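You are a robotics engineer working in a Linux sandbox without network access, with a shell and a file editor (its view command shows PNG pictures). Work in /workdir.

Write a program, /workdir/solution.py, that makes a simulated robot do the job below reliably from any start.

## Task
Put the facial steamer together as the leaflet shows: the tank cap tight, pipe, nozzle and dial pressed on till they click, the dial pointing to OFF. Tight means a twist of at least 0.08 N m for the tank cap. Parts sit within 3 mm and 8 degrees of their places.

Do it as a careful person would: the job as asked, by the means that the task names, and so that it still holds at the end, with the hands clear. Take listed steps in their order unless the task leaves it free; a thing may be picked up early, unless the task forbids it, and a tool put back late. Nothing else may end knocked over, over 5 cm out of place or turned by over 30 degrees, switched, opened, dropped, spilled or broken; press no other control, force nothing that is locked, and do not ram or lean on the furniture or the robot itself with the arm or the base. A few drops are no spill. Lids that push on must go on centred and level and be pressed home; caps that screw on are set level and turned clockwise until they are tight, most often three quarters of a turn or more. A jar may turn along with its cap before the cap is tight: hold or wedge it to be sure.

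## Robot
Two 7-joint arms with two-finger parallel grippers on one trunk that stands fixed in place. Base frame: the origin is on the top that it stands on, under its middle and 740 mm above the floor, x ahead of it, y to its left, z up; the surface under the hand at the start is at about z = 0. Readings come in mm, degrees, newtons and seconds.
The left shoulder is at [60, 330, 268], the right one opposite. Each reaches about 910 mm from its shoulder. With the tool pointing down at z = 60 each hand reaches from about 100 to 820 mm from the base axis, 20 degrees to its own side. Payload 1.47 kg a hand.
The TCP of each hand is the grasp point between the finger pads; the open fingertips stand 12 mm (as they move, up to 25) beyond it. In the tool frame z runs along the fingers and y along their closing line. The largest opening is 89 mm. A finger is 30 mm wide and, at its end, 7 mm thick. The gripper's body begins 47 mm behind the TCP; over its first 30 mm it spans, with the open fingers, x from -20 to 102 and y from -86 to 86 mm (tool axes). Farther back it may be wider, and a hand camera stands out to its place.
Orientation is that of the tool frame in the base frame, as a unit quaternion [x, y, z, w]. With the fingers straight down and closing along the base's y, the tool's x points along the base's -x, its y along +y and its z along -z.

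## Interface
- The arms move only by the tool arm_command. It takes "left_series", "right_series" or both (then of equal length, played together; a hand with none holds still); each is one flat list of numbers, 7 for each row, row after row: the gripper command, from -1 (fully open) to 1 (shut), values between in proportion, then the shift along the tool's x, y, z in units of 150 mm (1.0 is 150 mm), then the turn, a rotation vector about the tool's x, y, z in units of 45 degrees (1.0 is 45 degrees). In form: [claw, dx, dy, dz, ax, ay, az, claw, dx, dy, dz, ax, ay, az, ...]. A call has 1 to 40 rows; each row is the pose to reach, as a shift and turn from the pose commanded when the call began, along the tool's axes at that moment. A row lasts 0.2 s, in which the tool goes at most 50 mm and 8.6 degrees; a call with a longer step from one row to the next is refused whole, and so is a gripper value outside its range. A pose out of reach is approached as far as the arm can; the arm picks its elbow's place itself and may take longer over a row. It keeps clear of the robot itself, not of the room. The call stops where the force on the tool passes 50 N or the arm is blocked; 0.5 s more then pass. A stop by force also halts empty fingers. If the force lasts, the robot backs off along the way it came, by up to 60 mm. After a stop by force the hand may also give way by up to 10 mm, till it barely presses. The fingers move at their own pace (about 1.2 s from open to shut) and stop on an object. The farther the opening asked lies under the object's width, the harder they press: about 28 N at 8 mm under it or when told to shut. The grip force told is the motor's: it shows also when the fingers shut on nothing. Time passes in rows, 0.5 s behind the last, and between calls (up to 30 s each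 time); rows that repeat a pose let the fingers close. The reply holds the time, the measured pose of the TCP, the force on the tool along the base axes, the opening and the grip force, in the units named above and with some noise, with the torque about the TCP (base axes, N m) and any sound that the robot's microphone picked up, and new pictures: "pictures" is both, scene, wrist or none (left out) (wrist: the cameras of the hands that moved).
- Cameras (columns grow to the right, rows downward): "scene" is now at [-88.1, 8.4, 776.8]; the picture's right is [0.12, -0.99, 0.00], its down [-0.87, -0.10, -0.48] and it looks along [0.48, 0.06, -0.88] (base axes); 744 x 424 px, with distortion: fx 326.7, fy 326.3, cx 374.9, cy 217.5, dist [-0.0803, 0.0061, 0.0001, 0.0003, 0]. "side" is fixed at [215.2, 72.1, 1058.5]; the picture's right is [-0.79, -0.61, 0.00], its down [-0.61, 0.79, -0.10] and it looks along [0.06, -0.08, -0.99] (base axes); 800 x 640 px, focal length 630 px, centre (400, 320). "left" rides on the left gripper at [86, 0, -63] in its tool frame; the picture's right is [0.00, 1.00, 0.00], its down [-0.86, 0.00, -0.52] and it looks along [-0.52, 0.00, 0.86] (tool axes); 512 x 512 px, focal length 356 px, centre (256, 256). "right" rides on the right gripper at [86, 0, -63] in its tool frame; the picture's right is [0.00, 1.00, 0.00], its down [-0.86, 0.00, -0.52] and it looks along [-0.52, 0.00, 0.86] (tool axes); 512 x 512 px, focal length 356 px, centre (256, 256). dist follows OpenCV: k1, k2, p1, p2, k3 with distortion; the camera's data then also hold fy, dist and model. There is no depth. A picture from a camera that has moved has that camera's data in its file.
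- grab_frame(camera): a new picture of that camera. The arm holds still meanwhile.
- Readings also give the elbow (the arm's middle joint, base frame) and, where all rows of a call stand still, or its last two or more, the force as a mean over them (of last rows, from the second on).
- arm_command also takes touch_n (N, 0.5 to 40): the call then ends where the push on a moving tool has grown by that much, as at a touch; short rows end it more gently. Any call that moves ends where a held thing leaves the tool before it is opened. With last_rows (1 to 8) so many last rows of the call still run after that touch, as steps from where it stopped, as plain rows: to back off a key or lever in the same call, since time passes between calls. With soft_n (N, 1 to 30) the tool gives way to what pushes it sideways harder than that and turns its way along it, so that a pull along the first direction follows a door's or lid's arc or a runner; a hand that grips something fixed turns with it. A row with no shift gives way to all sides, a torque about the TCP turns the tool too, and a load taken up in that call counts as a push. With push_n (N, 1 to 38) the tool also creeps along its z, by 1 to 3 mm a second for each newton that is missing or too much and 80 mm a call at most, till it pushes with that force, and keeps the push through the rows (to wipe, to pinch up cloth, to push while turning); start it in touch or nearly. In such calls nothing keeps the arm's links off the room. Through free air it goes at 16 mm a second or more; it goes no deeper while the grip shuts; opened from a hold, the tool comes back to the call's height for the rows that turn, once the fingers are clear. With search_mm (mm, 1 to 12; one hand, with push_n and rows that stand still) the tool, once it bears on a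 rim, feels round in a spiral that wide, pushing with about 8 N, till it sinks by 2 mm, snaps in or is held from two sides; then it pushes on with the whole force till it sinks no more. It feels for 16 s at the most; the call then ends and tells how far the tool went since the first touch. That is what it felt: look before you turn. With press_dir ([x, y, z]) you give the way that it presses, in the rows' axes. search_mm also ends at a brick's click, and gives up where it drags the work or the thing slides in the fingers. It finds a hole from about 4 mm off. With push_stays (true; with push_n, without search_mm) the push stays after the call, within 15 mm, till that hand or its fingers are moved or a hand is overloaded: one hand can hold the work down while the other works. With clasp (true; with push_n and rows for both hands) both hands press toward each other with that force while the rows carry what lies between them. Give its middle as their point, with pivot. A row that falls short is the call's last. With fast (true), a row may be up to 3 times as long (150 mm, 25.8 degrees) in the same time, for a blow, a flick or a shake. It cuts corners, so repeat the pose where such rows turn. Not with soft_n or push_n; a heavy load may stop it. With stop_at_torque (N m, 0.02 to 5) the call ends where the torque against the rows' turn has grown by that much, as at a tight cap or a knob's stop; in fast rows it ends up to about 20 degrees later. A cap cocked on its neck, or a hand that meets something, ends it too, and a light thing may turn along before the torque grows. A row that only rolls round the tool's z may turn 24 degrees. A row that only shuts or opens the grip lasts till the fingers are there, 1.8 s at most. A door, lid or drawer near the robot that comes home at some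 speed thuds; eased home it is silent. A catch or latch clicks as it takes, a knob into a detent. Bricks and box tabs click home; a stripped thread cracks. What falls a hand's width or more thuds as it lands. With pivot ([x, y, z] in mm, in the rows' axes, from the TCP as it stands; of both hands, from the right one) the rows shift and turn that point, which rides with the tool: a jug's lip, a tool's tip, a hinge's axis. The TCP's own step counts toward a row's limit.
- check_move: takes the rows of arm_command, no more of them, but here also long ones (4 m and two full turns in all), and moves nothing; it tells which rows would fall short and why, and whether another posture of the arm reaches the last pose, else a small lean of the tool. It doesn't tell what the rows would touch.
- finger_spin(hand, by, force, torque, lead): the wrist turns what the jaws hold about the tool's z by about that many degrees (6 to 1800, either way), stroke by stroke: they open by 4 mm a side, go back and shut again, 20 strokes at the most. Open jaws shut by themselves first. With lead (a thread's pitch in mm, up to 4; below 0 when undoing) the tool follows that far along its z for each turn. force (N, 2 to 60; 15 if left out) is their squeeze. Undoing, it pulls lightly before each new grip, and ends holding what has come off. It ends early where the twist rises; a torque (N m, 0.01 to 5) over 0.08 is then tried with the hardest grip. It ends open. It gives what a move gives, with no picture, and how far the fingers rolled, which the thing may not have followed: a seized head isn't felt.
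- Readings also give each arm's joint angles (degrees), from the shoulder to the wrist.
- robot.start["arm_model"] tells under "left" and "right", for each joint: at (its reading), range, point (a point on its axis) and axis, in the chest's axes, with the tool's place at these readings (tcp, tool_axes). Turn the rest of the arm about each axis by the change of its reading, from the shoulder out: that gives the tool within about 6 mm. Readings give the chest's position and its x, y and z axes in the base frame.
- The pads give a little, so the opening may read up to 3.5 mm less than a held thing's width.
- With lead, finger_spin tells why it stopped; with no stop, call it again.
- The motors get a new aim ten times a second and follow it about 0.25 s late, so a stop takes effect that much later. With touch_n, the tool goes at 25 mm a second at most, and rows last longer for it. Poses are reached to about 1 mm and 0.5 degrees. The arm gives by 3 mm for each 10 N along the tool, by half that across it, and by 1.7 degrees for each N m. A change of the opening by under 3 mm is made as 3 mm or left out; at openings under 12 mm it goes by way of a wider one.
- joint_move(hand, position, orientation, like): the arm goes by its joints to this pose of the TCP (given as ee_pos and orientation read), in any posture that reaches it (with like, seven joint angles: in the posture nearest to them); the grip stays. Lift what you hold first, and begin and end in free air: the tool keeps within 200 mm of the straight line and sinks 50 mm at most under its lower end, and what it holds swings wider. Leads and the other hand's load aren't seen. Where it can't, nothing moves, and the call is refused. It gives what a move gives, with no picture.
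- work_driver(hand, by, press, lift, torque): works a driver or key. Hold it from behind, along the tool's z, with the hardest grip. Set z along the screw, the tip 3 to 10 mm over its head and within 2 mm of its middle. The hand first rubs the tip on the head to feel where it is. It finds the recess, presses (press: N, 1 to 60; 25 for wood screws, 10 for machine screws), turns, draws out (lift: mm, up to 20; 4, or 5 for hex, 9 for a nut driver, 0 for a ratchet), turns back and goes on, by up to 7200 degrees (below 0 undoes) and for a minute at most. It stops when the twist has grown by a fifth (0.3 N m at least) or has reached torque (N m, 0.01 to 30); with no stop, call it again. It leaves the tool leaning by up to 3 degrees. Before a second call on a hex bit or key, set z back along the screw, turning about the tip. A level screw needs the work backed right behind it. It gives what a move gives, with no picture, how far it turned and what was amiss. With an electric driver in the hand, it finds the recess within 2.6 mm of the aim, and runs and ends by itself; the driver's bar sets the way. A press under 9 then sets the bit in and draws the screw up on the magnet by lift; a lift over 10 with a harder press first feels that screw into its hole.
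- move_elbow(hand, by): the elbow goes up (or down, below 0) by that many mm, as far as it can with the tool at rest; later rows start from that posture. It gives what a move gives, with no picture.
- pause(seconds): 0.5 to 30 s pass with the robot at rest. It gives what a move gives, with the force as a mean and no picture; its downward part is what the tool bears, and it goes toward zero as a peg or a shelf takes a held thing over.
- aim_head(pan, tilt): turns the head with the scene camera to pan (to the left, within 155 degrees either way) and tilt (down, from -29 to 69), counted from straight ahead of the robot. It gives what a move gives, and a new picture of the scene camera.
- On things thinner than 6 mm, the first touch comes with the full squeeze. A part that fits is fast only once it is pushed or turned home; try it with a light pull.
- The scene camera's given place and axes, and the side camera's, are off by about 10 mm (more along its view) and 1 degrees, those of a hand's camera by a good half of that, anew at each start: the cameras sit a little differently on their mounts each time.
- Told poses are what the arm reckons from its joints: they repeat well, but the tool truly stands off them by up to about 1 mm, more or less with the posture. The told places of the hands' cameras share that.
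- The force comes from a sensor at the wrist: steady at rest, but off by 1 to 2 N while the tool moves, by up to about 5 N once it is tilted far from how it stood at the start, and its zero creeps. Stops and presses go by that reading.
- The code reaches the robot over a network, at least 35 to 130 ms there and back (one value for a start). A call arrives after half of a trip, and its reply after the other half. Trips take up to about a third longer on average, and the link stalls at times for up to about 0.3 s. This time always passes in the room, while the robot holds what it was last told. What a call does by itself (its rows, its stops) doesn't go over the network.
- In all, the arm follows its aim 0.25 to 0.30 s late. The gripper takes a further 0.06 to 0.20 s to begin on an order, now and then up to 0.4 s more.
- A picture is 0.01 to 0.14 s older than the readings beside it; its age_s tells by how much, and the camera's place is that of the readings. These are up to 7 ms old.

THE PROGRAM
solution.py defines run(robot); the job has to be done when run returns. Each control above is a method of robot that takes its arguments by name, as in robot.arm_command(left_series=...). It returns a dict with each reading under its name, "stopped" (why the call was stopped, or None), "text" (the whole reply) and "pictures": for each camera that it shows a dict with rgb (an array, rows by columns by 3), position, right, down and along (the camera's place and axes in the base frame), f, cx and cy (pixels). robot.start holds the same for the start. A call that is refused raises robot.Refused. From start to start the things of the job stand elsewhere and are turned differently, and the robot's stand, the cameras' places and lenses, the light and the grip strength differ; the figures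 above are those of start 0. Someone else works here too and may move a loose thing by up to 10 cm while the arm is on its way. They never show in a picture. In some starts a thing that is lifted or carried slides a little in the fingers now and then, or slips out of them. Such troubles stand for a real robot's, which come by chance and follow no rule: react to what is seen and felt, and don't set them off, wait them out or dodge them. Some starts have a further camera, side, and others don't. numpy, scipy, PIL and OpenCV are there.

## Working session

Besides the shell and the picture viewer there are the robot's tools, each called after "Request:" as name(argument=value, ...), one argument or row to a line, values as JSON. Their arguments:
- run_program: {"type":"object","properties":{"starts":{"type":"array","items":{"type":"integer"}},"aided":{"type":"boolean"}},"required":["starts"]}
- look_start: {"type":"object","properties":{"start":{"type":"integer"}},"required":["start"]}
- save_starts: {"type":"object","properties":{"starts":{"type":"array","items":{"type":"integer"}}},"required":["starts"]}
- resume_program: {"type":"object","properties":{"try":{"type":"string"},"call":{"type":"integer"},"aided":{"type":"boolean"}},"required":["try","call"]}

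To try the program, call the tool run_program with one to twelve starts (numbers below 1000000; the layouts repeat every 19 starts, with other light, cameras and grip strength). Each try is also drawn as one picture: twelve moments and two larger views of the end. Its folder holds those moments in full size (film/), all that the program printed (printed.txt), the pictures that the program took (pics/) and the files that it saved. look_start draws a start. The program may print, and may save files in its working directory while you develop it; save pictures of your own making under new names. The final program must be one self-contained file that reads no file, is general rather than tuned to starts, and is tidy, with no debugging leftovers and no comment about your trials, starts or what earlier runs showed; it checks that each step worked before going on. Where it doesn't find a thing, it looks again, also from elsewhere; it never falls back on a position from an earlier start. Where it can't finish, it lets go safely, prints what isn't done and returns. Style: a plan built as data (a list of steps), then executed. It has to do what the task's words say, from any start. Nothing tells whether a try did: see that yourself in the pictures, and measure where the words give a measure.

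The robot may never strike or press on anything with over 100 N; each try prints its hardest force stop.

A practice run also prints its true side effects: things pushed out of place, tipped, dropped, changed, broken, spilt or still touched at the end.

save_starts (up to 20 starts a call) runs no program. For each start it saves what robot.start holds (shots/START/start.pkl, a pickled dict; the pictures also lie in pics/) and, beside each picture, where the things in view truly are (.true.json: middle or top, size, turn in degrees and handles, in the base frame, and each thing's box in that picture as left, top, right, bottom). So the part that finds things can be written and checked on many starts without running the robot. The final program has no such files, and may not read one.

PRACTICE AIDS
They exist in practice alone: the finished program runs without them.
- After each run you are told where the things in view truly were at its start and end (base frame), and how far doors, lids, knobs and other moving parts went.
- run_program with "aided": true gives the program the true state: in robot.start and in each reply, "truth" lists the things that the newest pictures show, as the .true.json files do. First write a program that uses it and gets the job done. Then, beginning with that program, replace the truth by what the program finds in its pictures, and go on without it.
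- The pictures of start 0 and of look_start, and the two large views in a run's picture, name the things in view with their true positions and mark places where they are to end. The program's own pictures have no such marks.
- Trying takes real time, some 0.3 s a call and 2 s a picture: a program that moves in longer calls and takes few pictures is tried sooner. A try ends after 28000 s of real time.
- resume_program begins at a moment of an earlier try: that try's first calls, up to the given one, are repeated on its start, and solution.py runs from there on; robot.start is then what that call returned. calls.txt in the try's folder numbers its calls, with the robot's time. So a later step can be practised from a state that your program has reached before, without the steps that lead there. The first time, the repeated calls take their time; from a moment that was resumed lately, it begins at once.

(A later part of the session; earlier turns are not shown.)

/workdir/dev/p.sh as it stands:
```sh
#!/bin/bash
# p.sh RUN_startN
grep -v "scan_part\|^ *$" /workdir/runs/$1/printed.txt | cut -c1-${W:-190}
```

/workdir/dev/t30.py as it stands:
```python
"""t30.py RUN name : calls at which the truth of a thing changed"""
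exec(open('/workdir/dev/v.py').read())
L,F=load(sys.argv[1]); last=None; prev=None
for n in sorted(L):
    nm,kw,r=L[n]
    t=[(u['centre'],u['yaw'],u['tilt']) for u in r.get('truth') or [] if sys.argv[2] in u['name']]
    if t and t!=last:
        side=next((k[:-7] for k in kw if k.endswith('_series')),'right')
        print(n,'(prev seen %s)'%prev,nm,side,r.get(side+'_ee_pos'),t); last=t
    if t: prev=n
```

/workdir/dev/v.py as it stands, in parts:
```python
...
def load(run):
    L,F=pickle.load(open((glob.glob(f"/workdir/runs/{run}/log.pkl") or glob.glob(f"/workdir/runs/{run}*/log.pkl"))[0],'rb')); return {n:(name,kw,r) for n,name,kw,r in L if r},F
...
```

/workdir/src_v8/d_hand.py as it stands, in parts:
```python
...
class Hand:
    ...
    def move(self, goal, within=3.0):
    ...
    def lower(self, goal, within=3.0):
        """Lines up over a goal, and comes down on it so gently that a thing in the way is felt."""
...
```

Request:
run_program(
  starts=[200,202,207,208],
  aided=true,
)

```text
start 200: the program ran to its end; ended at 787 s after 460 calls; force stops 0; side effects: none; picture: runs/052_start200/film.png
truly, at the start (base frame, mm): steamer body middle [214.0, -240.0, 32.0], turned -90.0 degrees; charcoal filter middle [245.0, 7.0, 19.0], turned -90.0 degrees; water tank middle [235.0, 72.0, 53.0], turned -90.0 degrees; aroma basket middle [174.0, -459.0, 18.0], turned -85.0 degrees; aroma wick middle [244.0, -458.0, 23.0], turned -85.0 degrees; tank cap middle [175.0, -58.0, 13.0], turned -90.0 degrees; steam pipe middle [252.0, -613.0, 54.0], turned -85.0 degrees; swivel nozzle middle [237.0, -532.0, 41.0], turned -65.0 degrees; dial knob middle [245.0, -53.0, 13.0], turned -150.0 degrees; steamer leaflet middle [490.0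, -323.0, 133.0], turned -99.0 degrees; left steamer tray middle [205.0, 27.0, 7.0], turned -90.0 degrees; honey stock carton middle [590.0, 125.0, 55.0], turned -91.0 degrees; right steamer tray middle [211.0, -541.0, 7.0], turned -85.0 degrees
truly, at the end (base frame, mm): steamer body middle [235.0, -207.0, 32.0], turned -111.0 degrees; charcoal filter middle [271.0, -176.0, 60.0], turned -111.0 degrees; water tank middle [270.0, -176.0, 94.0], turned -31.0 degrees; aroma basket middle [241.0, -256.0, 141.0], turned -17.0 degrees; aroma wick middle [241.0, -256.0, 149.0], turned -1.0 degrees; tank cap middle [270.0, -176.0, 139.0], turned 57.0 degrees; steam pipe middle [240.0, -256.0, 95.0], turned -1.0 degrees; swivel nozzle middle [231.0, -253.0, 169.0], turned -111.0 degrees; dial knob middle [201.0, -194.0, 54.0], turned -112.0 degrees; right steamer tray middle [211.0, -541.0, 7.0], turned -85.0 degrees; aloe stock carton middle [590.0, 365.0, 55.0], turned -88.0 degrees; honey stock carton middle [590.0, 125.0, 55.0], turned -91.0 degrees; steamer leaflet middle [490.0, -323.0, 133.0], turned -99.0 degrees; olive stock carton middle [590.0, -680.0, 55.0], turned -92.0 degrees
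                                                                                                                                                                                                                                                                                                                                                                                                                                                                                                                                                                                                                                                                                                                                                                                                                                                                                                                                                                                                                                                                                                                                                                                                                                                                                                                                                                                                                                                                                                                                                                                                                                                                                                                                                                                                                                                                                                                                                                                                                                                                                                                                                                                                                                                                                                                                                                                                                                                                                                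                                                                                          
TROUBLES

start 202: the program ran to its end; ended at 1601 s after 724 calls; force stops 0; side effects: none; picture: runs/052_start202/film.png
truly, at the start (base frame, mm): steamer body middle [193.0, -178.0, 32.0], turned -83.0 degrees; charcoal filter middle [245.0, 57.0, 19.0], turned -90.0 degrees; water tank middle [235.0, 122.0, 53.0], turned -90.0 degrees; aroma basket middle [173.0, -409.0, 18.0], turned -90.0 degrees; aroma wick middle [243.0, -414.0, 23.0], turned -90.0 degrees; tank cap middle [175.0, -8.0, 13.0], turned -90.0 degrees; steam pipe middle [237.0, -569.0, 54.0], turned -90.0 degrees; swivel nozzle middle [230.0, -487.0, 41.0], turned -70.0 degrees; dial knob middle [245.0, -3.0, 13.0], turned -150.0 degrees; steamer leaflet middle [481.0, -194.0, 133.0], turned -96.0 degrees; honey stock carton middle [590.0, 175.0, 55.0], turned -91.0 degrees; right steamer tray middle [203.0, -494.0, 7.0], turned -90.0 degrees; left steamer tray middle [205.0, 77.0, 7.0], turned -90.0 degrees
truly, at the end (base frame, mm): steamer body middle [195.0, -180.0, 32.0], turned -104.0 degrees; charcoal filter middle [226.0, -144.0, 60.0], turned -178.0 degrees; water tank middle [322.0, 77.0, 32.0], turned -108.0 degrees; aroma basket middle [173.0, -409.0, 18.0], turned -90.0 degrees; aroma wick middle [243.0, -414.0, 23.0], turned -90.0 degrees; tank cap middle [175.0, -8.0, 13.0], turned -90.0 degrees; steam pipe middle [237.0, -569.0, 54.0], turned -90.0 degrees; swivel nozzle middle [230.0, -487.0, 41.0], turned -70.0 degrees; dial knob middle [245.0, -3.0, 13.0], turned -150.0 degrees; right steamer tray middle [203.0, -494.0, 7.0], turned -90.0 degrees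; aloe stock carton middle [590.0, 415.0, 55.0], turned -88.0 degrees; honey stock carton middle [590.0, 175.0, 55.0], turned -91.0 degrees; olive stock carton middle [590.0, -630.0, 55.0], turned -92.0 degrees; left steamer tray middle [205.0, 77.0, 7.0], turned -90.0 degrees
                                                                                                                                                                                                                                                                                                                                                                                                                                                                                                                                                                                                                                                                                                                                                                                                                                                                                                                                                                                                                                                                                                                                                                                                                                                                                                                                                                                                                                                                                                                                                                                                                                                                                                                                                                                                                                                                                                                                                                                                                                                                                                                                                                                                          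                                                                                                                                                                                        
TROUBLES
 (156, 'the tank left the fingers')
 (307, 'the tank is not to be seen')
 (452, 'the tank is not to be seen')
 (589, 'the tank is not to be seen')
 (719, 'the tank is not to be seen')

start 207: the program ran to its end; ended at 808 s after 449 calls; force stops 0; side effects: none; picture: runs/052_start207/film.png
truly, at the start (base frame, mm): steamer body middle [266.0, 65.0, 32.0], turned -86.0 degrees; charcoal filter middle [295.0, 307.0, 19.0], turned -90.0 degrees; water tank middle [285.0, 372.0, 53.0], turned -90.0 degrees; aroma basket middle [220.0, -168.0, 18.0], turned -92.0 degrees; aroma wick middle [290.0, -175.0, 23.0], turned -92.0 degrees; tank cap middle [225.0, 242.0, 13.0], turned -90.0 degrees; steam pipe middle [279.0, -330.0, 54.0], turned -92.0 degrees; swivel nozzle middle [274.0, -248.0, 41.0], turned -72.0 degrees; dial knob middle [295.0, 247.0, 13.0], turned -150.0 degrees; steamer leaflet middle [531.0, 67.0, 133.0], turned -76.0 degrees; olive stock carton middle [640.0, -380.0, 55.0], turned -92.0 degrees; right steamer tray middle [247.0, -254.0, 7.0], turned -92.0 degrees; aloe stock carton middle [640.0, 665.0, 55.0], turned -88.0 degrees; left steamer tray middle [255.0, 327.0, 7.0], turned -90.0 degrees
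truly, at the end (base frame, mm): steamer body middle [266.0, 65.0, 32.0], turned -86.0 degrees; charcoal filter middle [285.0, 108.0, 60.0], turned -74.0 degrees; water tank middle [285.0, 109.0, 94.0], turned -69.0 degrees; aroma basket middle [290.0, 23.0, 141.0], turned -73.0 degrees; aroma wick middle [291.0, 23.0, 149.0], turned -59.0 degrees; tank cap middle [285.0, 109.0, 139.0], turned 145.0 degrees; steam pipe middle [291.0, 23.0, 95.0], turned -29.0 degrees; swivel nozzle middle [282.0, 22.0, 168.0], turned -86.0 degrees; dial knob middle [229.0, 63.0, 54.0], turned -87.0 degrees; right steamer tray middle [247.0, -254.0, 7.0], turned -92.0 degrees; left steamer tray middle [255.0, 327.0, 7.0], turned -90.0 degrees; olive stock carton middle [640.0, -380.0, 55.0], turned -92.0 degrees; honey stock carton middle [640.0, 425.0, 55.0], turned -91.0 degrees; aloe stock carton middle [640.0, 665.0, 55.0], turned -88.0 degrees
                                                                                                                                                                                                                                                                                                                                                                                                                                                                                                                                                                                                                                                                                                                                                                                                                                                                                                                                                                                                                                                                                                                                                                                                                                                                                                                                                                                                                                                                                                            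                                                                                                                                                                                                                                                                                                                                                                                                                                                                                                                                                                                                                                                                                                                                                                                                                                                                                                                                                                                                                                                                              
TROUBLES

start 208: the program ran to its end; ended at 1303 s after 772 calls; force stops 0; side effects: none; picture: runs/052_start208/film.png
truly, at the start (base frame, mm): steamer body middle [205.0, -201.0, 32.0], turned -81.0 degrees; charcoal filter middle [245.0, 57.0, 19.0], turned -90.0 degrees; water tank middle [235.0, 122.0, 53.0], turned -90.0 degrees; aroma basket middle [175.0, -443.0, 18.0], turned -71.0 degrees; aroma wick middle [243.0, -425.0, 23.0], turned -71.0 degrees; tank cap middle [175.0, -8.0, 13.0], turned -90.0 degrees; steam pipe middle [289.0, -573.0, 54.0], turned -71.0 degrees; swivel nozzle middle [254.0, -498.0, 41.0], turned -51.0 degrees; dial knob middle [245.0, -3.0, 13.0], turned -150.0 degrees; steamer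 leaflet middle [497.0, -242.0, 133.0], turned -89.0 degrees; left steamer tray middle [205.0, 77.0, 7.0], turned -90.0 degrees; honey stock carton middle [590.0, 175.0, 55.0], turned -91.0 degrees; right steamer tray middle [231.0, -513.0, 7.0], turned -71.0 degrees
truly, at the end (base frame, mm): steamer body middle [226.0, -169.0, 32.0], turned -102.0 degrees; charcoal filter middle [257.0, -132.0, 60.0], turned -176.0 degrees; water tank middle [257.0, -133.0, 94.0], turned -43.0 degrees; aroma basket middle [240.0, -217.0, 141.0], turned 4.0 degrees; aroma wick middle [240.0, -217.0, 149.0], turned -13.0 degrees; tank cap middle [257.0, -133.0, 139.0], turned 62.0 degrees; steam pipe middle [239.0, -217.0, 95.0], turned 7.0 degrees; swivel nozzle middle [231.0, -215.0, 168.0], turned -102.0 degrees; dial knob middle [190.0, -162.0, 54.0], turned -107.0 degrees; right steamer tray middle [231.0, -513.0, 7.0], turned -71.0 degrees; aloe stock carton middle [590.0, 415.0, 55.0], turned -88.0 degrees; honey stock carton middle [590.0, 175.0, 55.0], turned -91.0 degrees; olive stock carton middle [590.0, -630.0, 55.0], turned -92.0 degrees; left steamer tray middle [205.0, 77.0, 7.0], turned -90.0 degrees; steamer leaflet middle [497.0, -242.0, 133.0], turned -89.0 degrees
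                                                                                                                                                                                                                                                                                                                                                                                                                                                                                                                                                                                                                                                                                                                                                                                                                                                                                                                                                                                                                                                                                                                                                                                                                                                                                                                                                                                                                                                                                                                                                                                                                                                                                                                                                                                                                                                                                                                                                                                                                                                                                                                                                                                                                                                                                                                                                                                                                                                                                                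                                       
TROUBLES
 (436, 'the nozzle is not to be seen on its seat')
```

```bash
cd /workdir && python dev/t30.py 052_start202 tank | cut -c1-170 | head -14; W=170 dev/p.sh 052_start202 | awk '/== step 4.0/{c++} c>=1' | grep -v "check " | sed -n 14,52p; echo ....; W=170 dev/p.sh 052_start208 | awk '/== step 9.0/{c++} c>=1' | grep -v "check " | grep -v "fit body\|fit dial\|fit wick\|fit basket" | sed -n 9,48p
```

```text
0 (prev seen None) start right [68.4, -730.6, 290.0] [([235.0, 122.0, 53.0], -90.0, 0), ([175.0, -8.0, 13.0], -90.0, 0)]
153 (prev seen 152) arm_command right [235.3, 122.8, 91.9] [([236.0, 122.0, 68.0], -90.0, 0), ([175.0, -8.0, 13.0], -90.0, 0)]
155 (prev seen 154) arm_command right [235.2, 122.9, 202.3] [([324.0, 83.0, 49.0], -119.0, 127), ([175.0, -8.0, 13.0], -90.0, 0)]
156 (prev seen 155) arm_command right [235.2, 122.9, 202.2] [([322.0, 77.0, 32.0], -108.0, 107), ([175.0, -8.0, 13.0], -90.0, 0)]
      fit tank track_round>track>fit_part 0.82/1.00 e90 at[235.  122.2   4. ] moved[-0.1 -0.   0. ] err[-0.   0.2  0. ]
      fit dial track_round>track>fit_part 0.94/1.00 e30 at[245.3  -2.7   4. ] moved[-0.1 -0.   0. ] err[0.3 0.3 0. ] 0.2
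      mark dial yaw -148.8 true -150.0
      fit cap track_round>track>fit_part 0.84/1.00 e31 at[175.3  -7.8   4. ] moved[-0.  0.  0.] err[0.3 0.2 0. ]
150 t237 r set_on>take>pick>lower>move [234.9 121.9 140.2] yaw-105 j7 -2 F[-0.2 -0.1  0.5] T[0.02, -0.03, 0.01] w65.6  
151 t240 r set_on>take>pick>lower>feel [235.3 122.5  77.2] yaw-105 j7 1 F[0.  0.  0.5] T[0.01, -0.01, 0.01] w65.6  
152 t242 r set_on>take>pick>set_opening [235.4 122.5  77.3] yaw-105 j7 1 F[-0.3 -0.1  0.8] T[-0.01, -0.03, 0.02] w51.6  
153 t243 r set_on>take>pick>feel [235.3 122.8  91.9] yaw-105 j7 -0 F[ 0.   0.  -0.4] T[0.01, -0.02, 0.01] w51.6  
155 t245 r set_on>bring>fly>rise>move [235.2 122.9 202.3] yaw-105 j7 -4 F[-0.3  0.1  0.2] T[-0.01, -0.06, 0.01] w42.4  ['heard: thud', 'stopped in row 4 (right hand): the
156 t247 r set_on>bring>fly>rise>move>let_go>set_opening [235.2 122.9 202.2] yaw-105 j7 -4 F[-0.2  0.1  0.1] T[0.01, -0.03, 0.01] w51.6  
!! TROUBLE the tank left the fingers
Trying to put the tank over the filter: the tank left the fingers.
157 pause {'seconds': 3}
== step 4.0 set_on tank (call 157, cpu 65)
      truth [322.0, 77.0, 32.0] -108.0 107 [-17.0, 81.0]
159 t253 r set_on>take>hunt>overlook>fly>move [344.8 139.5 295.4] yaw-171 j7 53 F[-0.4  0.1  0.4] T[-0.03, -0.06, 0.01] w70.4  
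160 LOOK r set_on>take>hunt>overlook>look [344.5 139.4 295.3]
      fit tank take>hunt>fit_part 0.24/0.09 e-2 at[ 226.8 -144.1   44.7] moved[ 0.3 -0.2 -0. ] mid err[ -93.9 -222.2   61.7] TILT107/2
      fit tank take>hunt>fit_part 0.28/0.10 e-2 at[ 226.7 -144.1   48.7] moved[ 0.2 -0.2 -0. ] mid err[ -93.5 -222.4   65.7] TILT107/2
      fit tank take>hunt>fit_part 0.22/0.09 e-2 at[ 226.8 -144.1   52.7] moved[ 0.3 -0.2 -0. ] mid err[ -93.5 -222.4   69.7] TILT107/2
      fit tank take>hunt>fit_part 0.26/0.10 e-2 at[ 226.9 -144.4   56.8] moved[ 0.4 -0.5  0.1] mid err[ -93.4 -222.7   73.8] TILT107/2
      fit tank take>hunt>fit_part 0.43/0.12 e1 at[ 227.1 -144.1   60.4] moved[ 0.7 -0.2 -0.3] mid err[ -92.  -220.8   77.3] TILT107/3
162 t261 r set_on>take>hunt>study>overlook>fly>move [337.1  68.  159. ] yaw-203 j7 79 F[-0.3  0.   0.3] T[0.0, -0.05, 0.01] w70.4  
163 t262 r set_on>take>hunt>study>overlook>lower>feel [337.3  68.  150.4] yaw-203 j7 79 F[-0.1 -0.1  0.6] T[0.02, -0.02, 0.01] w70.4  
164 LOOK r set_on>take>hunt>study>overlook>look [337.3  68.  150.5]
166 t264 r set_on>take>hunt>study>overlook>fly>rise>move [337.1  68.  158.5] yaw-203 j7 79 F[0.  0.  0.2] T[0.01, -0.01, 0.01] w70.4  
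167 t267 r set_on>take>hunt>study>overlook>fly>move [330.2  90.5 159.4] yaw-123 j7 3 F[-0.1 -0.1  0.6] T[0.02, -0.02, 0.01] w70.4  
168 t268 r set_on>take>hunt>study>overlook>lower>feel [330.4  90.7 150.4] yaw-123 j7 4 F[0.  0.2 0.7] T[-0.03, 0.0, 0.01] w70.4  
169 LOOK r set_on>take>hunt>study>overlook>look [330.4  90.6 150.4]
171 t270 r set_on>take>hunt>study>overlook>fly>rise>move [330.4  90.5 159.1] yaw-123 j7 3 F[-0.2 -0.1  0.2] T[0.01, -0.03, 0.01] w70.4  
172 t274 r set_on>take>hunt>study>overlook>fly>move [308.   87.  159.1] yaw-43 j7 -74 F[-0.3  0.1  0.2] T[-0.02, -0.05, 0.01] w70.4  
173 t275 r set_on>take>hunt>study>overlook>lower>feel [307.9  87.3 150. ] yaw-43 j7 -74 F[-0.1  0.2  0.4] T[-0.03, -0.02, 0.01] w70.4  
174 LOOK r set_on>take>hunt>study>overlook>look [307.6  87.5 150. ]
      fit tank study>best_fit>fit_part 0.46/1.00 e8 at[274.1  81.7  40.8] moved[ 2.   2.7 11.7] mid err[-0.4  0.3 -2.2] TILT107/102
      fit tank study>best_fit>fit_part 0.22/1.00 e-134 at[367.1  71.9  17.6] moved[-2.3  0.1 -2. ] mid err[-3.1 -1.2 -6.2] TILT107/80
176 t283 r set_on>take>hunt>overlook>fly>rise>move [307.6  87.5 159.2] yaw-43 j7 -74 F[0.  0.  0.2] T[0.01, -0.01, 0.01] w70.4  
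177 t286 r set_on>take>hunt>overlook>fly>move [404.2 116.3 294.9] yaw-144 j7 19 F[ 0.  -0.1  0.5] T[0.01, -0.01, 0.01] w70.4  
178 LOOK r set_on>take>hunt>overlook>look [404.6 116.1 294.9]
      fit tank take>hunt>fit_part 0.14/0.65 e-14 at[ 226.9 -144.    44.2] moved[ 0.4 -0.1 -0.5] mid err[ -93.7 -222.2   61.2] TILT107/2
....
362 t584 r set_on>take>pick>come_over>lower>move [ 260.1 -492.5  229.9] yaw-141 j7 -64 F[ 0.3 -0.3 -0.2] T[0.05, 0.02, 0.0] w53.2  
363 t589 r set_on>take>pick>come_over>lower>feel [ 260.8 -492.1  118.4] yaw-141 j7 -63 F[ 0.3 -0.3 -0.1] T[0.05, 0.03, 0.0] w53.2  
364 LOOK r set_on>take>pick>come_over>look [ 260.9 -492.1  118.6]
      fit nozzle track_round>track>fit_part 0.94/1.00 e76 at[ 261.5 -492.2    4. ] moved[0.2 0.  0. ] err[0.5 0.1 0. ] 0.1
365 t593 r set_on>take>pick>lower>feel [ 260.2 -492.    52.2] yaw-141 j7 -64 F[ 0.7 -0.1  0. ] T[0.01, 0.09, 0.0] w53.2  
366 t595 r set_on>take>pick>set_opening [ 260.5 -492.1   53.4] yaw-141 j7 -64 F[ 0.5 -0.2  0.1] T[0.06, 0.05, -0.01] w40.0  
367 t596 r set_on>take>pick>feel [ 261.2 -492.2   68.2] yaw-141 j7 -64 F[ 0.3 -0.3 -0.7] T[0.05, 0.03, -0.01] w40.0  
369 t598 r set_on>bring>fly>rise>move [ 261.1 -491.6  248.4] yaw-141 j7 -63 F[ 0.4 -0.2 -0.6] T[0.03, 0.04, 0.0] w40.0  
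370 t599 r set_on>bring>fly>rise>move>raise_elbow [ 261.3 -491.7  248.3] yaw-141 j7 -70 F[ 0.3  0.  -0.9] T[0.01, 0.02, -0.01] w40.0  
371 t602 r set_on>bring>fly>move [ 238.5 -216.8  248.1] yaw-192 j7 8 F[ 0.3 -0.2 -0.9] T[0.03, 0.02, 0.0] w40.0  
372 t603 r set_on>bring>fly>move>raise_elbow [ 238.5 -216.9  248.6] yaw-192 j7 34 F[ 0.9 -0.2 -0.8] T[0.04, 0.11, 0.0] w40.0  
373 LOOK r set_on>bring>checked_view>look [ 238.5 -216.9  249. ]
      fit nozzle checked_view>see_held>fit 0.18/0.87 e-37 at[ 242.4 -217.7  199. ] moved[ 3.1 -0.9 -0.6] mid err[ 8.5 -1.6 18.5] TILT34/10
      fit nozzle see_held>best>fit 0.32/0.97 e-14 at[ 250.3 -218.5  175. ] moved[1.1 0.4 1.4] mid err[12.7 -1.6 -6.5] TILT34/17
      fit nozzle see_held>best>fit 0.38/0.97 e-4 at[ 251.3 -218.9  178.6] moved[ 2.5 -0.   2.8] mid err[12.3 -1.7 -3.4] TILT34/19
      fit nozzle see_held>best>fit 0.31/1.00 e-16 at[ 256.  -220.2  168.3] moved[ 5.3 -1.   3.6] mid err[ 17.6  -3.2 -13.4] TILT34/18
      fit nozzle see_held>best>fit 0.30/1.00 e-18 at[ 240.8 -217.1  170.8] moved[ 1.5 -0.2  0.5] mid err[10.3 -1.7 -9.3] TILT34/4
      fit nozzle see_held>best>fit 0.29/1.00 e-20 at[ 252.5 -219.6  172.5] moved[ 3.  -0.6  1.1] mid err[15.1 -2.8 -8.9] TILT34/17
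      held nozzle before mid err[11.2 -2.  19.6] TILT34/0 after mid err[11.2 -2.  -1.4] TILT34/0 SLIDE 21.0
374 t608 r set_on>bring>lower>move [ 239.  -216.2  252.1] yaw-192 j7 34 F[ 0.6 -0.1 -1. ] T[0.02, 0.05, 0.0] w40.0  
375 t608 r set_on>bring>lower>feel [ 239.  -216.2  252. ] yaw-192 j7 34 F[ 0.7 -0.4 -0.8] T[0.07, 0.07, 0.0] w40.0  
376 LOOK r set_on>bring>checked_view>look [ 239.  -216.2  252. ]
      fit nozzle checked_view>see_held>fit 0.31/0.96 e-15 at[ 248.7 -217.6  185. ] moved[ 8.9 -1.5  3.4] mid err[11.8 -1.9  0.8] TILT34/15
      fit nozzle see_held>best>fit 0.36/0.97 e-7 at[ 251.4 -218.1  181.3] moved[2.  0.1 3.2] mid err[12.6 -1.9 -3.6] TILT34/19
      fit nozzle see_held>best>fit 0.27/1.00 e-22 at[ 251.2 -218.3  176.7] moved[1.4 0.  0.8] mid err[13.1 -2.3 -8. ] TILT34/18
      fit nozzle see_held>best>fit 0.27/1.00 e-23 at[ 252.8 -218.9  175.3] moved[ 2.6 -0.5  1.7] mid err[15.3 -3.  -9.1] TILT34/17
      fit nozzle see_held>best>fit 0.30/1.00 e-17 at[ 240.9 -216.3  173.3] moved[ 1.1 -0.1  0.7] mid err[11.2 -2.  -9.7] TILT34/2
      fit nozzle see_held>best>fit 0.37/1.00 e-6 at[ 257.9 -219.9  175.2] moved[ 6.9 -1.3  6. ] mid err[ 17.6  -3.4 -10.3] TILT34/22
      held nozzle before mid err[11.7 -2.3 -1.4] TILT34/0 after mid err[11.7 -2.3 -1.4] TILT34/0 
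      fit stack set_on>bring>see_seat 0.60/0.62 e28 at[ 226.4 -169.     0.1] moved[-0.  0.  0.] 
377 t612 r set_on>bring>move [ 238.9 -216.1  246.6] yaw-192 j7 34 F[ 0.3 -0.1 -0.8] T[0.01, 0.03, 0.0] w40.0  
378 t615 r set_on>insert>feel [ 239.  -216.   239.5] yaw-192 j7 34 F[ 0.3  0.4 -0.1] T[-0.06, 0.04, 0.01] w40.0  ["stopped in row 7 (right hand): the force on the tool ch
379 t617 r set_on>insert>push [ 239.1 -216.1  239.2] yaw-192 j7 34 F[-0.4  0.2  5.2] T[0.01, 0.03, 0.0] w40.0 {'push_n': 6} 
380 t618 r set_on>insert>move [ 237.9 -215.7  241.3] yaw-192 j7 34 F[ 0.3 -0.1 -0.7] T[0.02, 0.02, 0.0] w40.0  
381 t619 r set_on>insert>feel [ 238.4 -215.2  239.7] yaw-192 j7 34 F[ 1.  -0.3  0.2] T[0.05, 0.12, 0.0] w40.0  ["stopped in row 4 (right hand): the force on the tool chan
382 t621 r set_on>insert>push [ 238.3 -215.5  239.4] yaw-192 j7 34 F[0.5 0.1 5. ] T[0.02, 0.08, 0.01] w40.0 {'push_n': 6} 
383 t622 r set_on>insert>move [ 238.4 -218.3  241.3] yaw-192 j7 35 F[ 0.6  0.3 -0.9] T[-0.05, 0.06, 0.0] w40.0  
384 t624 r set_on>insert>feel [ 238.7 -217.9  239.7] yaw-192 j7 35 F[ 0.5  0.1 -0.2] T[-0.02, 0.05, 0.0] w40.0  ["stopped in row 4 (right hand): the force on the tool cha
385 t626 r set_on>insert>push [ 238.9 -217.6  239.4] yaw-192 j7 35 F[ 0.  -0.3  5.1] T[-0.01, 0.03, 0.01] w40.0 {'push_n': 6} 
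386 t626 r set_on>insert>move [ 239.  -215.4  240.4] yaw-192 j7 34 F[ 0.1  0.  -0.8] T[0.0, -0.01, 0.0] w40.0  
```

```bash
cd /workdir && python - <<'EOF'
import pickle,cv2,numpy as np
def pic(run,n):
    L=pickle.load(open(f'/workdir/runs/{run}/log.pkl','rb'))[0]
    r=[x for x in L if x[0]==n and x[3] and x[3]['pictures']][0][3]
    return cv2.imdecode(list(r['pictures'].values())[0]['rgb'],1)[:,:,::-1]
a=np.hstack([pic('052_start208',373),pic('052_start202',169)])
cv2.imwrite('dev/a.png',cv2.resize(a,None,fx=.85,fy=.85,interpolation=cv2.INTER_AREA))
EOF
for s in 202 208; do echo $s; grep -n "pause" runs/051_start$s/calls.txt | cut -d: -f2 | awk '{printf "%s(%s) ",$1,$2}'; echo; done; python dev/t30.py 052_start208 nozzle | cut -c1-150 | head -8; grep -n "def lies" -A3 src/a_geom.py;  grep -n "def stands" -A3 src/a_geom.py
```

```text
202
8(26.0) 318(542.8) 353(610.3) 388(678.4) 423(745.8) 458(813.8) 
208
8(25.9) 130(214.1) 226(383.2) 254(394.2) 314(429.9) 827(1028.3) 872(1038.0) 1014(1194.2) 1025(1200.8) 1036(1207.4) 1047(1213.8) 1058(1220.2) 1069(1226.5) 1080(1232.8) 1091(1239.4) 1102(1245.8) 1113(1252.2) 
0 (prev seen None) start right [68.7, -730.5, 282.8] [([254.0, -498.0, 41.0], -51.0, 0)]
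366 (prev seen 365) arm_command right [260.5, -492.1, 53.4] [([254.0, -497.0, 41.0], -51.0, 0)]
367 (prev seen 366) arm_command right [261.2, -492.2, 68.2] [([255.0, -497.0, 56.0], -51.0, 0)]
369 (prev seen 368) arm_command right [261.1, -491.6, 248.4] [([252.0, -498.0, 213.0], -53.0, 34)]
370 (prev seen 369) move_elbow right [261.3, -491.7, 248.3] [([252.0, -499.0, 213.0], -53.0, 34)]
371 (prev seen 370) arm_command right [238.5, -216.8, 248.1] [([228.0, -214.0, 212.0], -103.0, 34)]
372 (prev seen 371) move_elbow right [238.5, -216.9, 248.6] [([228.0, -215.0, 213.0], -103.0, 34)]
374 (prev seen 373) arm_command right [239.0, -216.2, 252.1] [([228.0, -214.0, 216.0], -103.0, 34)]
91:def lies(matrix):
92-    return 20 <= tilt_of(matrix) < 160
93-
94-
87:def stands(matrix):
88-    return tilt_of(matrix) < 20
89-
90-
```

View /workdir/dev/a.png

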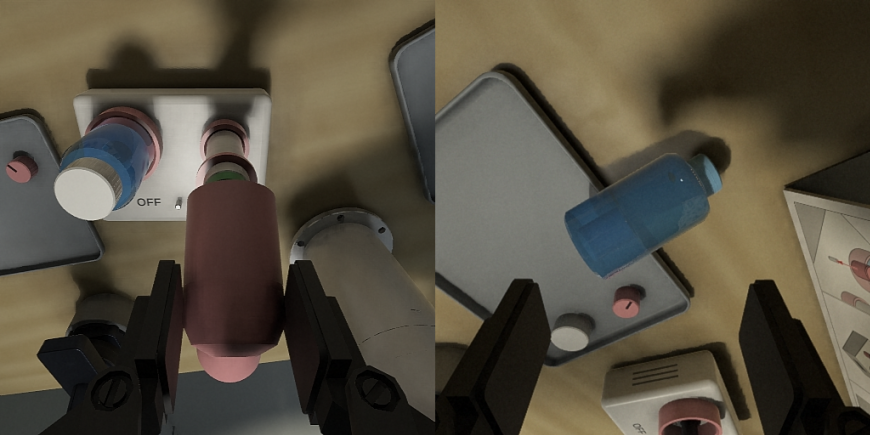

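```bash
cd /workdir && cat > solution.py <<'EOF'
def run(robot):
    print("\n".join(l for l in robot.start["text"].split("\n") if not l.startswith(("left", "chest", "head"))))
EOF
sed -n '306,321p' runs/051_start202/calls.txt | tr '\n' ';'; echo; sed -n '214,228p' runs/051_start208/calls.txt | tr '\n' ';'
```

```text
306 520.0 s arm_command;307 521.3 s move_elbow;308 522.1 s arm_command;309 528.5 s arm_command;310 529.3 s arm_command;311 532.9 s arm_command;312 534.0 s arm_command;313 534.8 s arm_command;314 535.6 s arm_command;315 536.5 s arm_command;316 538.2 s arm_command;317 539.2 s move_elbow;318 542.8 s pause;319 542.9 s check_move;320 546.5 s arm_command;321 547.4 s arm_command;
214 355.6 s move_elbow;215 360.1 s arm_command;216 366.2 s arm_command;217 367.7 s arm_command;218 368.7 s arm_command;219 369.1 s check_move;220 370.5 s arm_command;221 371.9 s move_elbow;222 376.7 s arm_command;223 378.0 s arm_command;224 378.8 s arm_command;225 379.6 s arm_command;226 383.2 s pause;227 384.2 s check_move;228 384.3 s check_move;
```

Request:
resume_program(
  try="051_start202",
  call=316,
)

```text
start 202: the program ran to its end; ended at 538 s after 0 calls; force stops 0; side effects: none; picture: runs/053_start202/film.png
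truly, at the start (base frame, mm): steamer body middle [193.0, -178.0, 32.0], turned -83.0 degrees; charcoal filter middle [245.0, 57.0, 19.0], turned -90.0 degrees; water tank middle [235.0, 122.0, 53.0], turned -90.0 degrees; aroma basket middle [173.0, -409.0, 18.0], turned -90.0 degrees; aroma wick middle [243.0, -414.0, 23.0], turned -90.0 degrees; tank cap middle [175.0, -8.0, 13.0], turned -90.0 degrees; steam pipe middle [237.0, -569.0, 54.0], turned -90.0 degrees; swivel nozzle middle [230.0, -487.0, 41.0], turned -70.0 degrees; dial knob middle [245.0, -3.0, 13.0], turned -150.0 degrees; steamer leaflet middle [481.0, -194.0, 133.0], turned -96.0 degrees; honey stock carton middle [590.0, 175.0, 55.0], turned -91.0 degrees; right steamer tray middle [203.0, -494.0, 7.0], turned -90.0 degrees; left steamer tray middle [205.0, 77.0, 7.0], turned -90.0 degrees
truly, at the end (base frame, mm): steamer body middle [212.0, -144.0, 32.0], turned -83.0 degrees; charcoal filter middle [229.0, -100.0, 60.0], turned -98.0 degrees; water tank middle [228.0, -100.0, 94.0], turned -18.0 degrees; aroma basket middle [169.0, -492.0, 18.0], turned -88.0 degrees; aroma wick middle [243.0, -414.0, 23.0], turned -90.0 degrees; tank cap middle [228.0, -100.0, 139.0], turned 87.0 degrees; steam pipe middle [239.0, -185.0, 95.0], turned 7.0 degrees; swivel nozzle middle [230.0, -487.0, 41.0], turned -70.0 degrees; dial knob middle [245.0, -3.0, 13.0], turned -150.0 degrees; right steamer tray middle [203.0, -494.0, 7.0], turned -90.0 degrees; aloe stock carton middle [590.0, 415.0, 55.0], turned -88.0 degrees; honey stock carton middle [590.0, 175.0, 55.0], turned -91.0 degrees; left steamer tray middle [205.0, 77.0, 7.0], turned -90.0 degrees; steamer leaflet middle [481.0, -194.0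, 133.0], turned -96.0 degrees
t: 538.2
right_ee_pos: [168.4, -492.0, 209.6]
right_orientation: [-0.13, 0.992, 0.0, -0.002]
right_force: [-0.3, -0.1, 0.1]
right_ft_torque: [0.02, -0.05, 0.0]
right_width: 42.0
right_finger_force: 0.1
right_joint angles: [-74.8, -63.4, 14.8, 163.4, 13.2, 79.5, 94.6]
right_elbow: [10.0, -95.9, 445.1]
right joints allow a turn about the tool's z of: [80.0, -360.0]
```

Request:
resume_program(
  try="051_start208",
  call=224,
)

```text
start 208: the program ran to its end; ended at 379 s after 0 calls; force stops 0; side effects: none; picture: runs/054_start208/film.png
truly, at the start (base frame, mm): steamer body middle [205.0, -201.0, 32.0], turned -81.0 degrees; charcoal filter middle [245.0, 57.0, 19.0], turned -90.0 degrees; water tank middle [235.0, 122.0, 53.0], turned -90.0 degrees; aroma basket middle [175.0, -443.0, 18.0], turned -71.0 degrees; aroma wick middle [243.0, -425.0, 23.0], turned -71.0 degrees; tank cap middle [175.0, -8.0, 13.0], turned -90.0 degrees; steam pipe middle [289.0, -573.0, 54.0], turned -71.0 degrees; swivel nozzle middle [254.0, -498.0, 41.0], turned -51.0 degrees; dial knob middle [245.0, -3.0, 13.0], turned -150.0 degrees; steamer leaflet middle [497.0, -242.0, 133.0], turned -89.0 degrees; left steamer tray middle [205.0, 77.0, 7.0], turned -90.0 degrees; honey stock carton middle [590.0, 175.0, 55.0], turned -91.0 degrees; right steamer tray middle [231.0, -513.0, 7.0], turned -71.0 degrees
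truly, at the end (base frame, mm): steamer body middle [228.0, -168.0, 32.0], turned -102.0 degrees; charcoal filter middle [177.0, 72.0, 19.0], turned -49.0 degrees; water tank middle [235.0, 122.0, 53.0], turned -90.0 degrees; aroma basket middle [175.0, -443.0, 18.0], turned -71.0 degrees; aroma wick middle [243.0, -425.0, 23.0], turned -71.0 degrees; tank cap middle [175.0, -8.0, 13.0], turned -90.0 degrees; steam pipe middle [289.0, -573.0, 54.0], turned -71.0 degrees; swivel nozzle middle [254.0, -498.0, 41.0], turned -51.0 degrees; dial knob middle [245.0, -3.0, 13.0], turned -150.0 degrees; left steamer tray middle [205.0, 77.0, 7.0], turned -90.0 degrees; aloe stock carton middle [590.0, 415.0, 55.0], turned -88.0 degrees; honey stock carton middle [590.0, 175.0, 55.0], turned -91.0 degrees; steamer leaflet middle [497.0, -242.0, 133.0], turned -89.0 degrees
t: 378.8
right_ee_pos: [198.4, 66.7, 158.5]
right_orientation: [0.999, -0.004, 0.05, 0.003]
right_force: [0.4, -0.5, 0.0]
right_ft_torque: [0.08, 0.05, 0.01]
right_width: 70.4
right_finger_force: 0.0
right_joint angles: [-99.8, -22.1, 172.8, 99.8, 176.5, -57.0, -104.1]
right_elbow: [93.2, -175.0, 520.0]
right hand out of reach, approached as far as the arm can: row 1 (row 1: joint 3, 5 at its end (1 is at the shoulder); short by 2.0 mm and 3.0 degrees)
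right joints allow a turn about the tool's z of: [270.0, -70.0]
```

```bash
cd /workdir && cp dev/final_051.py solution.py
```

```text
(no output)
```

```bash
cd /workdir
python - <<'EOF'
import pickle,glob,numpy as np
M=[]
for f in sorted(glob.glob('/workdir/runs/0[3-9]*/log.pkl')):
    run=f.split('/')[-2]
    if int(run[:3])<34: continue
    L=pickle.load(open(f,'rb'))[0]
    J=np.array([r[s+'_joint angles'] for n,name,kw,r in L if r and name!='check_move' for s in('left','right')])
    M.append((run,np.abs(J[:,0]).max(),np.abs(J[:,2]).max(),np.abs(J[:,4]).max(),J[:,5].min(),sum('at its end' in r['text'] for n,name,kw,r in L if r and name=='arm_command')))
A=np.array([m[1:] for m in M]); print(len(M))
for k,nm in enumerate(('j1','j3','j5','j6min','at end')): print(nm,np.percentile(A[:,k],[0,10,50,75,90,100]).round())
print([(m[0],int(m[1]),int(m[2]),int(m[3]),int(m[4]),m[5]) for m in M if m[3]>100 or m[5]][:24])
EOF
cat > solution.py <<'EOF'
def run(robot):
    print("\n".join(l for l in robot.start["text"].split("\n") if not l.startswith(("left", "chest", "head"))))
EOF
```

```text
72
j1 [ 60.  70.  87. 102. 133. 176.]
j3 [  4.  43.  64.  71. 102. 173.]
j5 [  2.  33.  68.  69.  76. 176.]
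j6min [-83.   5.  23.  24.  29.  61.]
at end [0. 0. 0. 0. 0. 9.]
[('036_start21', 175, 156, 91, 15, 9), ('036_start28', 119, 148, 175, -82, 0), ('036_start33', 153, 113, 131, 24, 0)]
```

Request:
resume_program(
  try="051_start202",
  call=314,
)

```text
start 202: the program ran to its end; ended at 536 s after 0 calls; force stops 0; side effects: none; picture: runs/055_start202/film.png
truly, at the start (base frame, mm): steamer body middle [193.0, -178.0, 32.0], turned -83.0 degrees; charcoal filter middle [245.0, 57.0, 19.0], turned -90.0 degrees; water tank middle [235.0, 122.0, 53.0], turned -90.0 degrees; aroma basket middle [173.0, -409.0, 18.0], turned -90.0 degrees; aroma wick middle [243.0, -414.0, 23.0], turned -90.0 degrees; tank cap middle [175.0, -8.0, 13.0], turned -90.0 degrees; steam pipe middle [237.0, -569.0, 54.0], turned -90.0 degrees; swivel nozzle middle [230.0, -487.0, 41.0], turned -70.0 degrees; dial knob middle [245.0, -3.0, 13.0], turned -150.0 degrees; steamer leaflet middle [481.0, -194.0, 133.0], turned -96.0 degrees; honey stock carton middle [590.0, 175.0, 55.0], turned -91.0 degrees; right steamer tray middle [203.0, -494.0, 7.0], turned -90.0 degrees; left steamer tray middle [205.0, 77.0, 7.0], turned -90.0 degrees
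truly, at the end (base frame, mm): steamer body middle [212.0, -144.0, 32.0], turned -83.0 degrees; charcoal filter middle [229.0, -100.0, 60.0], turned -98.0 degrees; water tank middle [228.0, -100.0, 94.0], turned -18.0 degrees; aroma basket middle [169.0, -492.0, 18.0], turned -88.0 degrees; aroma wick middle [243.0, -414.0, 23.0], turned -90.0 degrees; tank cap middle [228.0, -100.0, 139.0], turned 87.0 degrees; steam pipe middle [239.0, -185.0, 95.0], turned 7.0 degrees; swivel nozzle middle [230.0, -487.0, 41.0], turned -70.0 degrees; dial knob middle [245.0, -3.0, 13.0], turned -150.0 degrees; right steamer tray middle [203.0, -494.0, 7.0], turned -90.0 degrees; aloe stock carton middle [590.0, 415.0, 55.0], turned -88.0 degrees; honey stock carton middle [590.0, 175.0, 55.0], turned -91.0 degrees; steamer leaflet middle [481.0, -194.0, 133.0], turned -96.0 degrees; left steamer tray middle [205.0, 77.0, 7.0], turned -90.0 degrees; olive stock carton middle [590.0, -630.0, 55.0], turned -92.0 degrees
t: 535.6
right_ee_pos: [168.5, -492.5, 71.9]
right_orientation: [-0.13, 0.992, 0.0, -0.002]
right_force: [-0.5, -0.1, 0.3]
right_ft_torque: [0.01, -0.07, 0.0]
right_width: 42.0
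right_finger_force: 0.1
right_joint angles: [-70.3, -48.1, 23.2, 181.1, 23.2, 47.2, 94.4]
right_elbow: [17.0, -147.9, 500.1]
right hand out of reach, approached as far as the arm can: row 1 (row 1: the arm would meet the robot's body; short by 24.0 mm and 0.0 degrees)
right joints allow a turn about the tool's z of: [0.0, -270.0]
```

```bash
cd /workdir && cp dev/final_051.py solution.py
```

```text
(no output)
```

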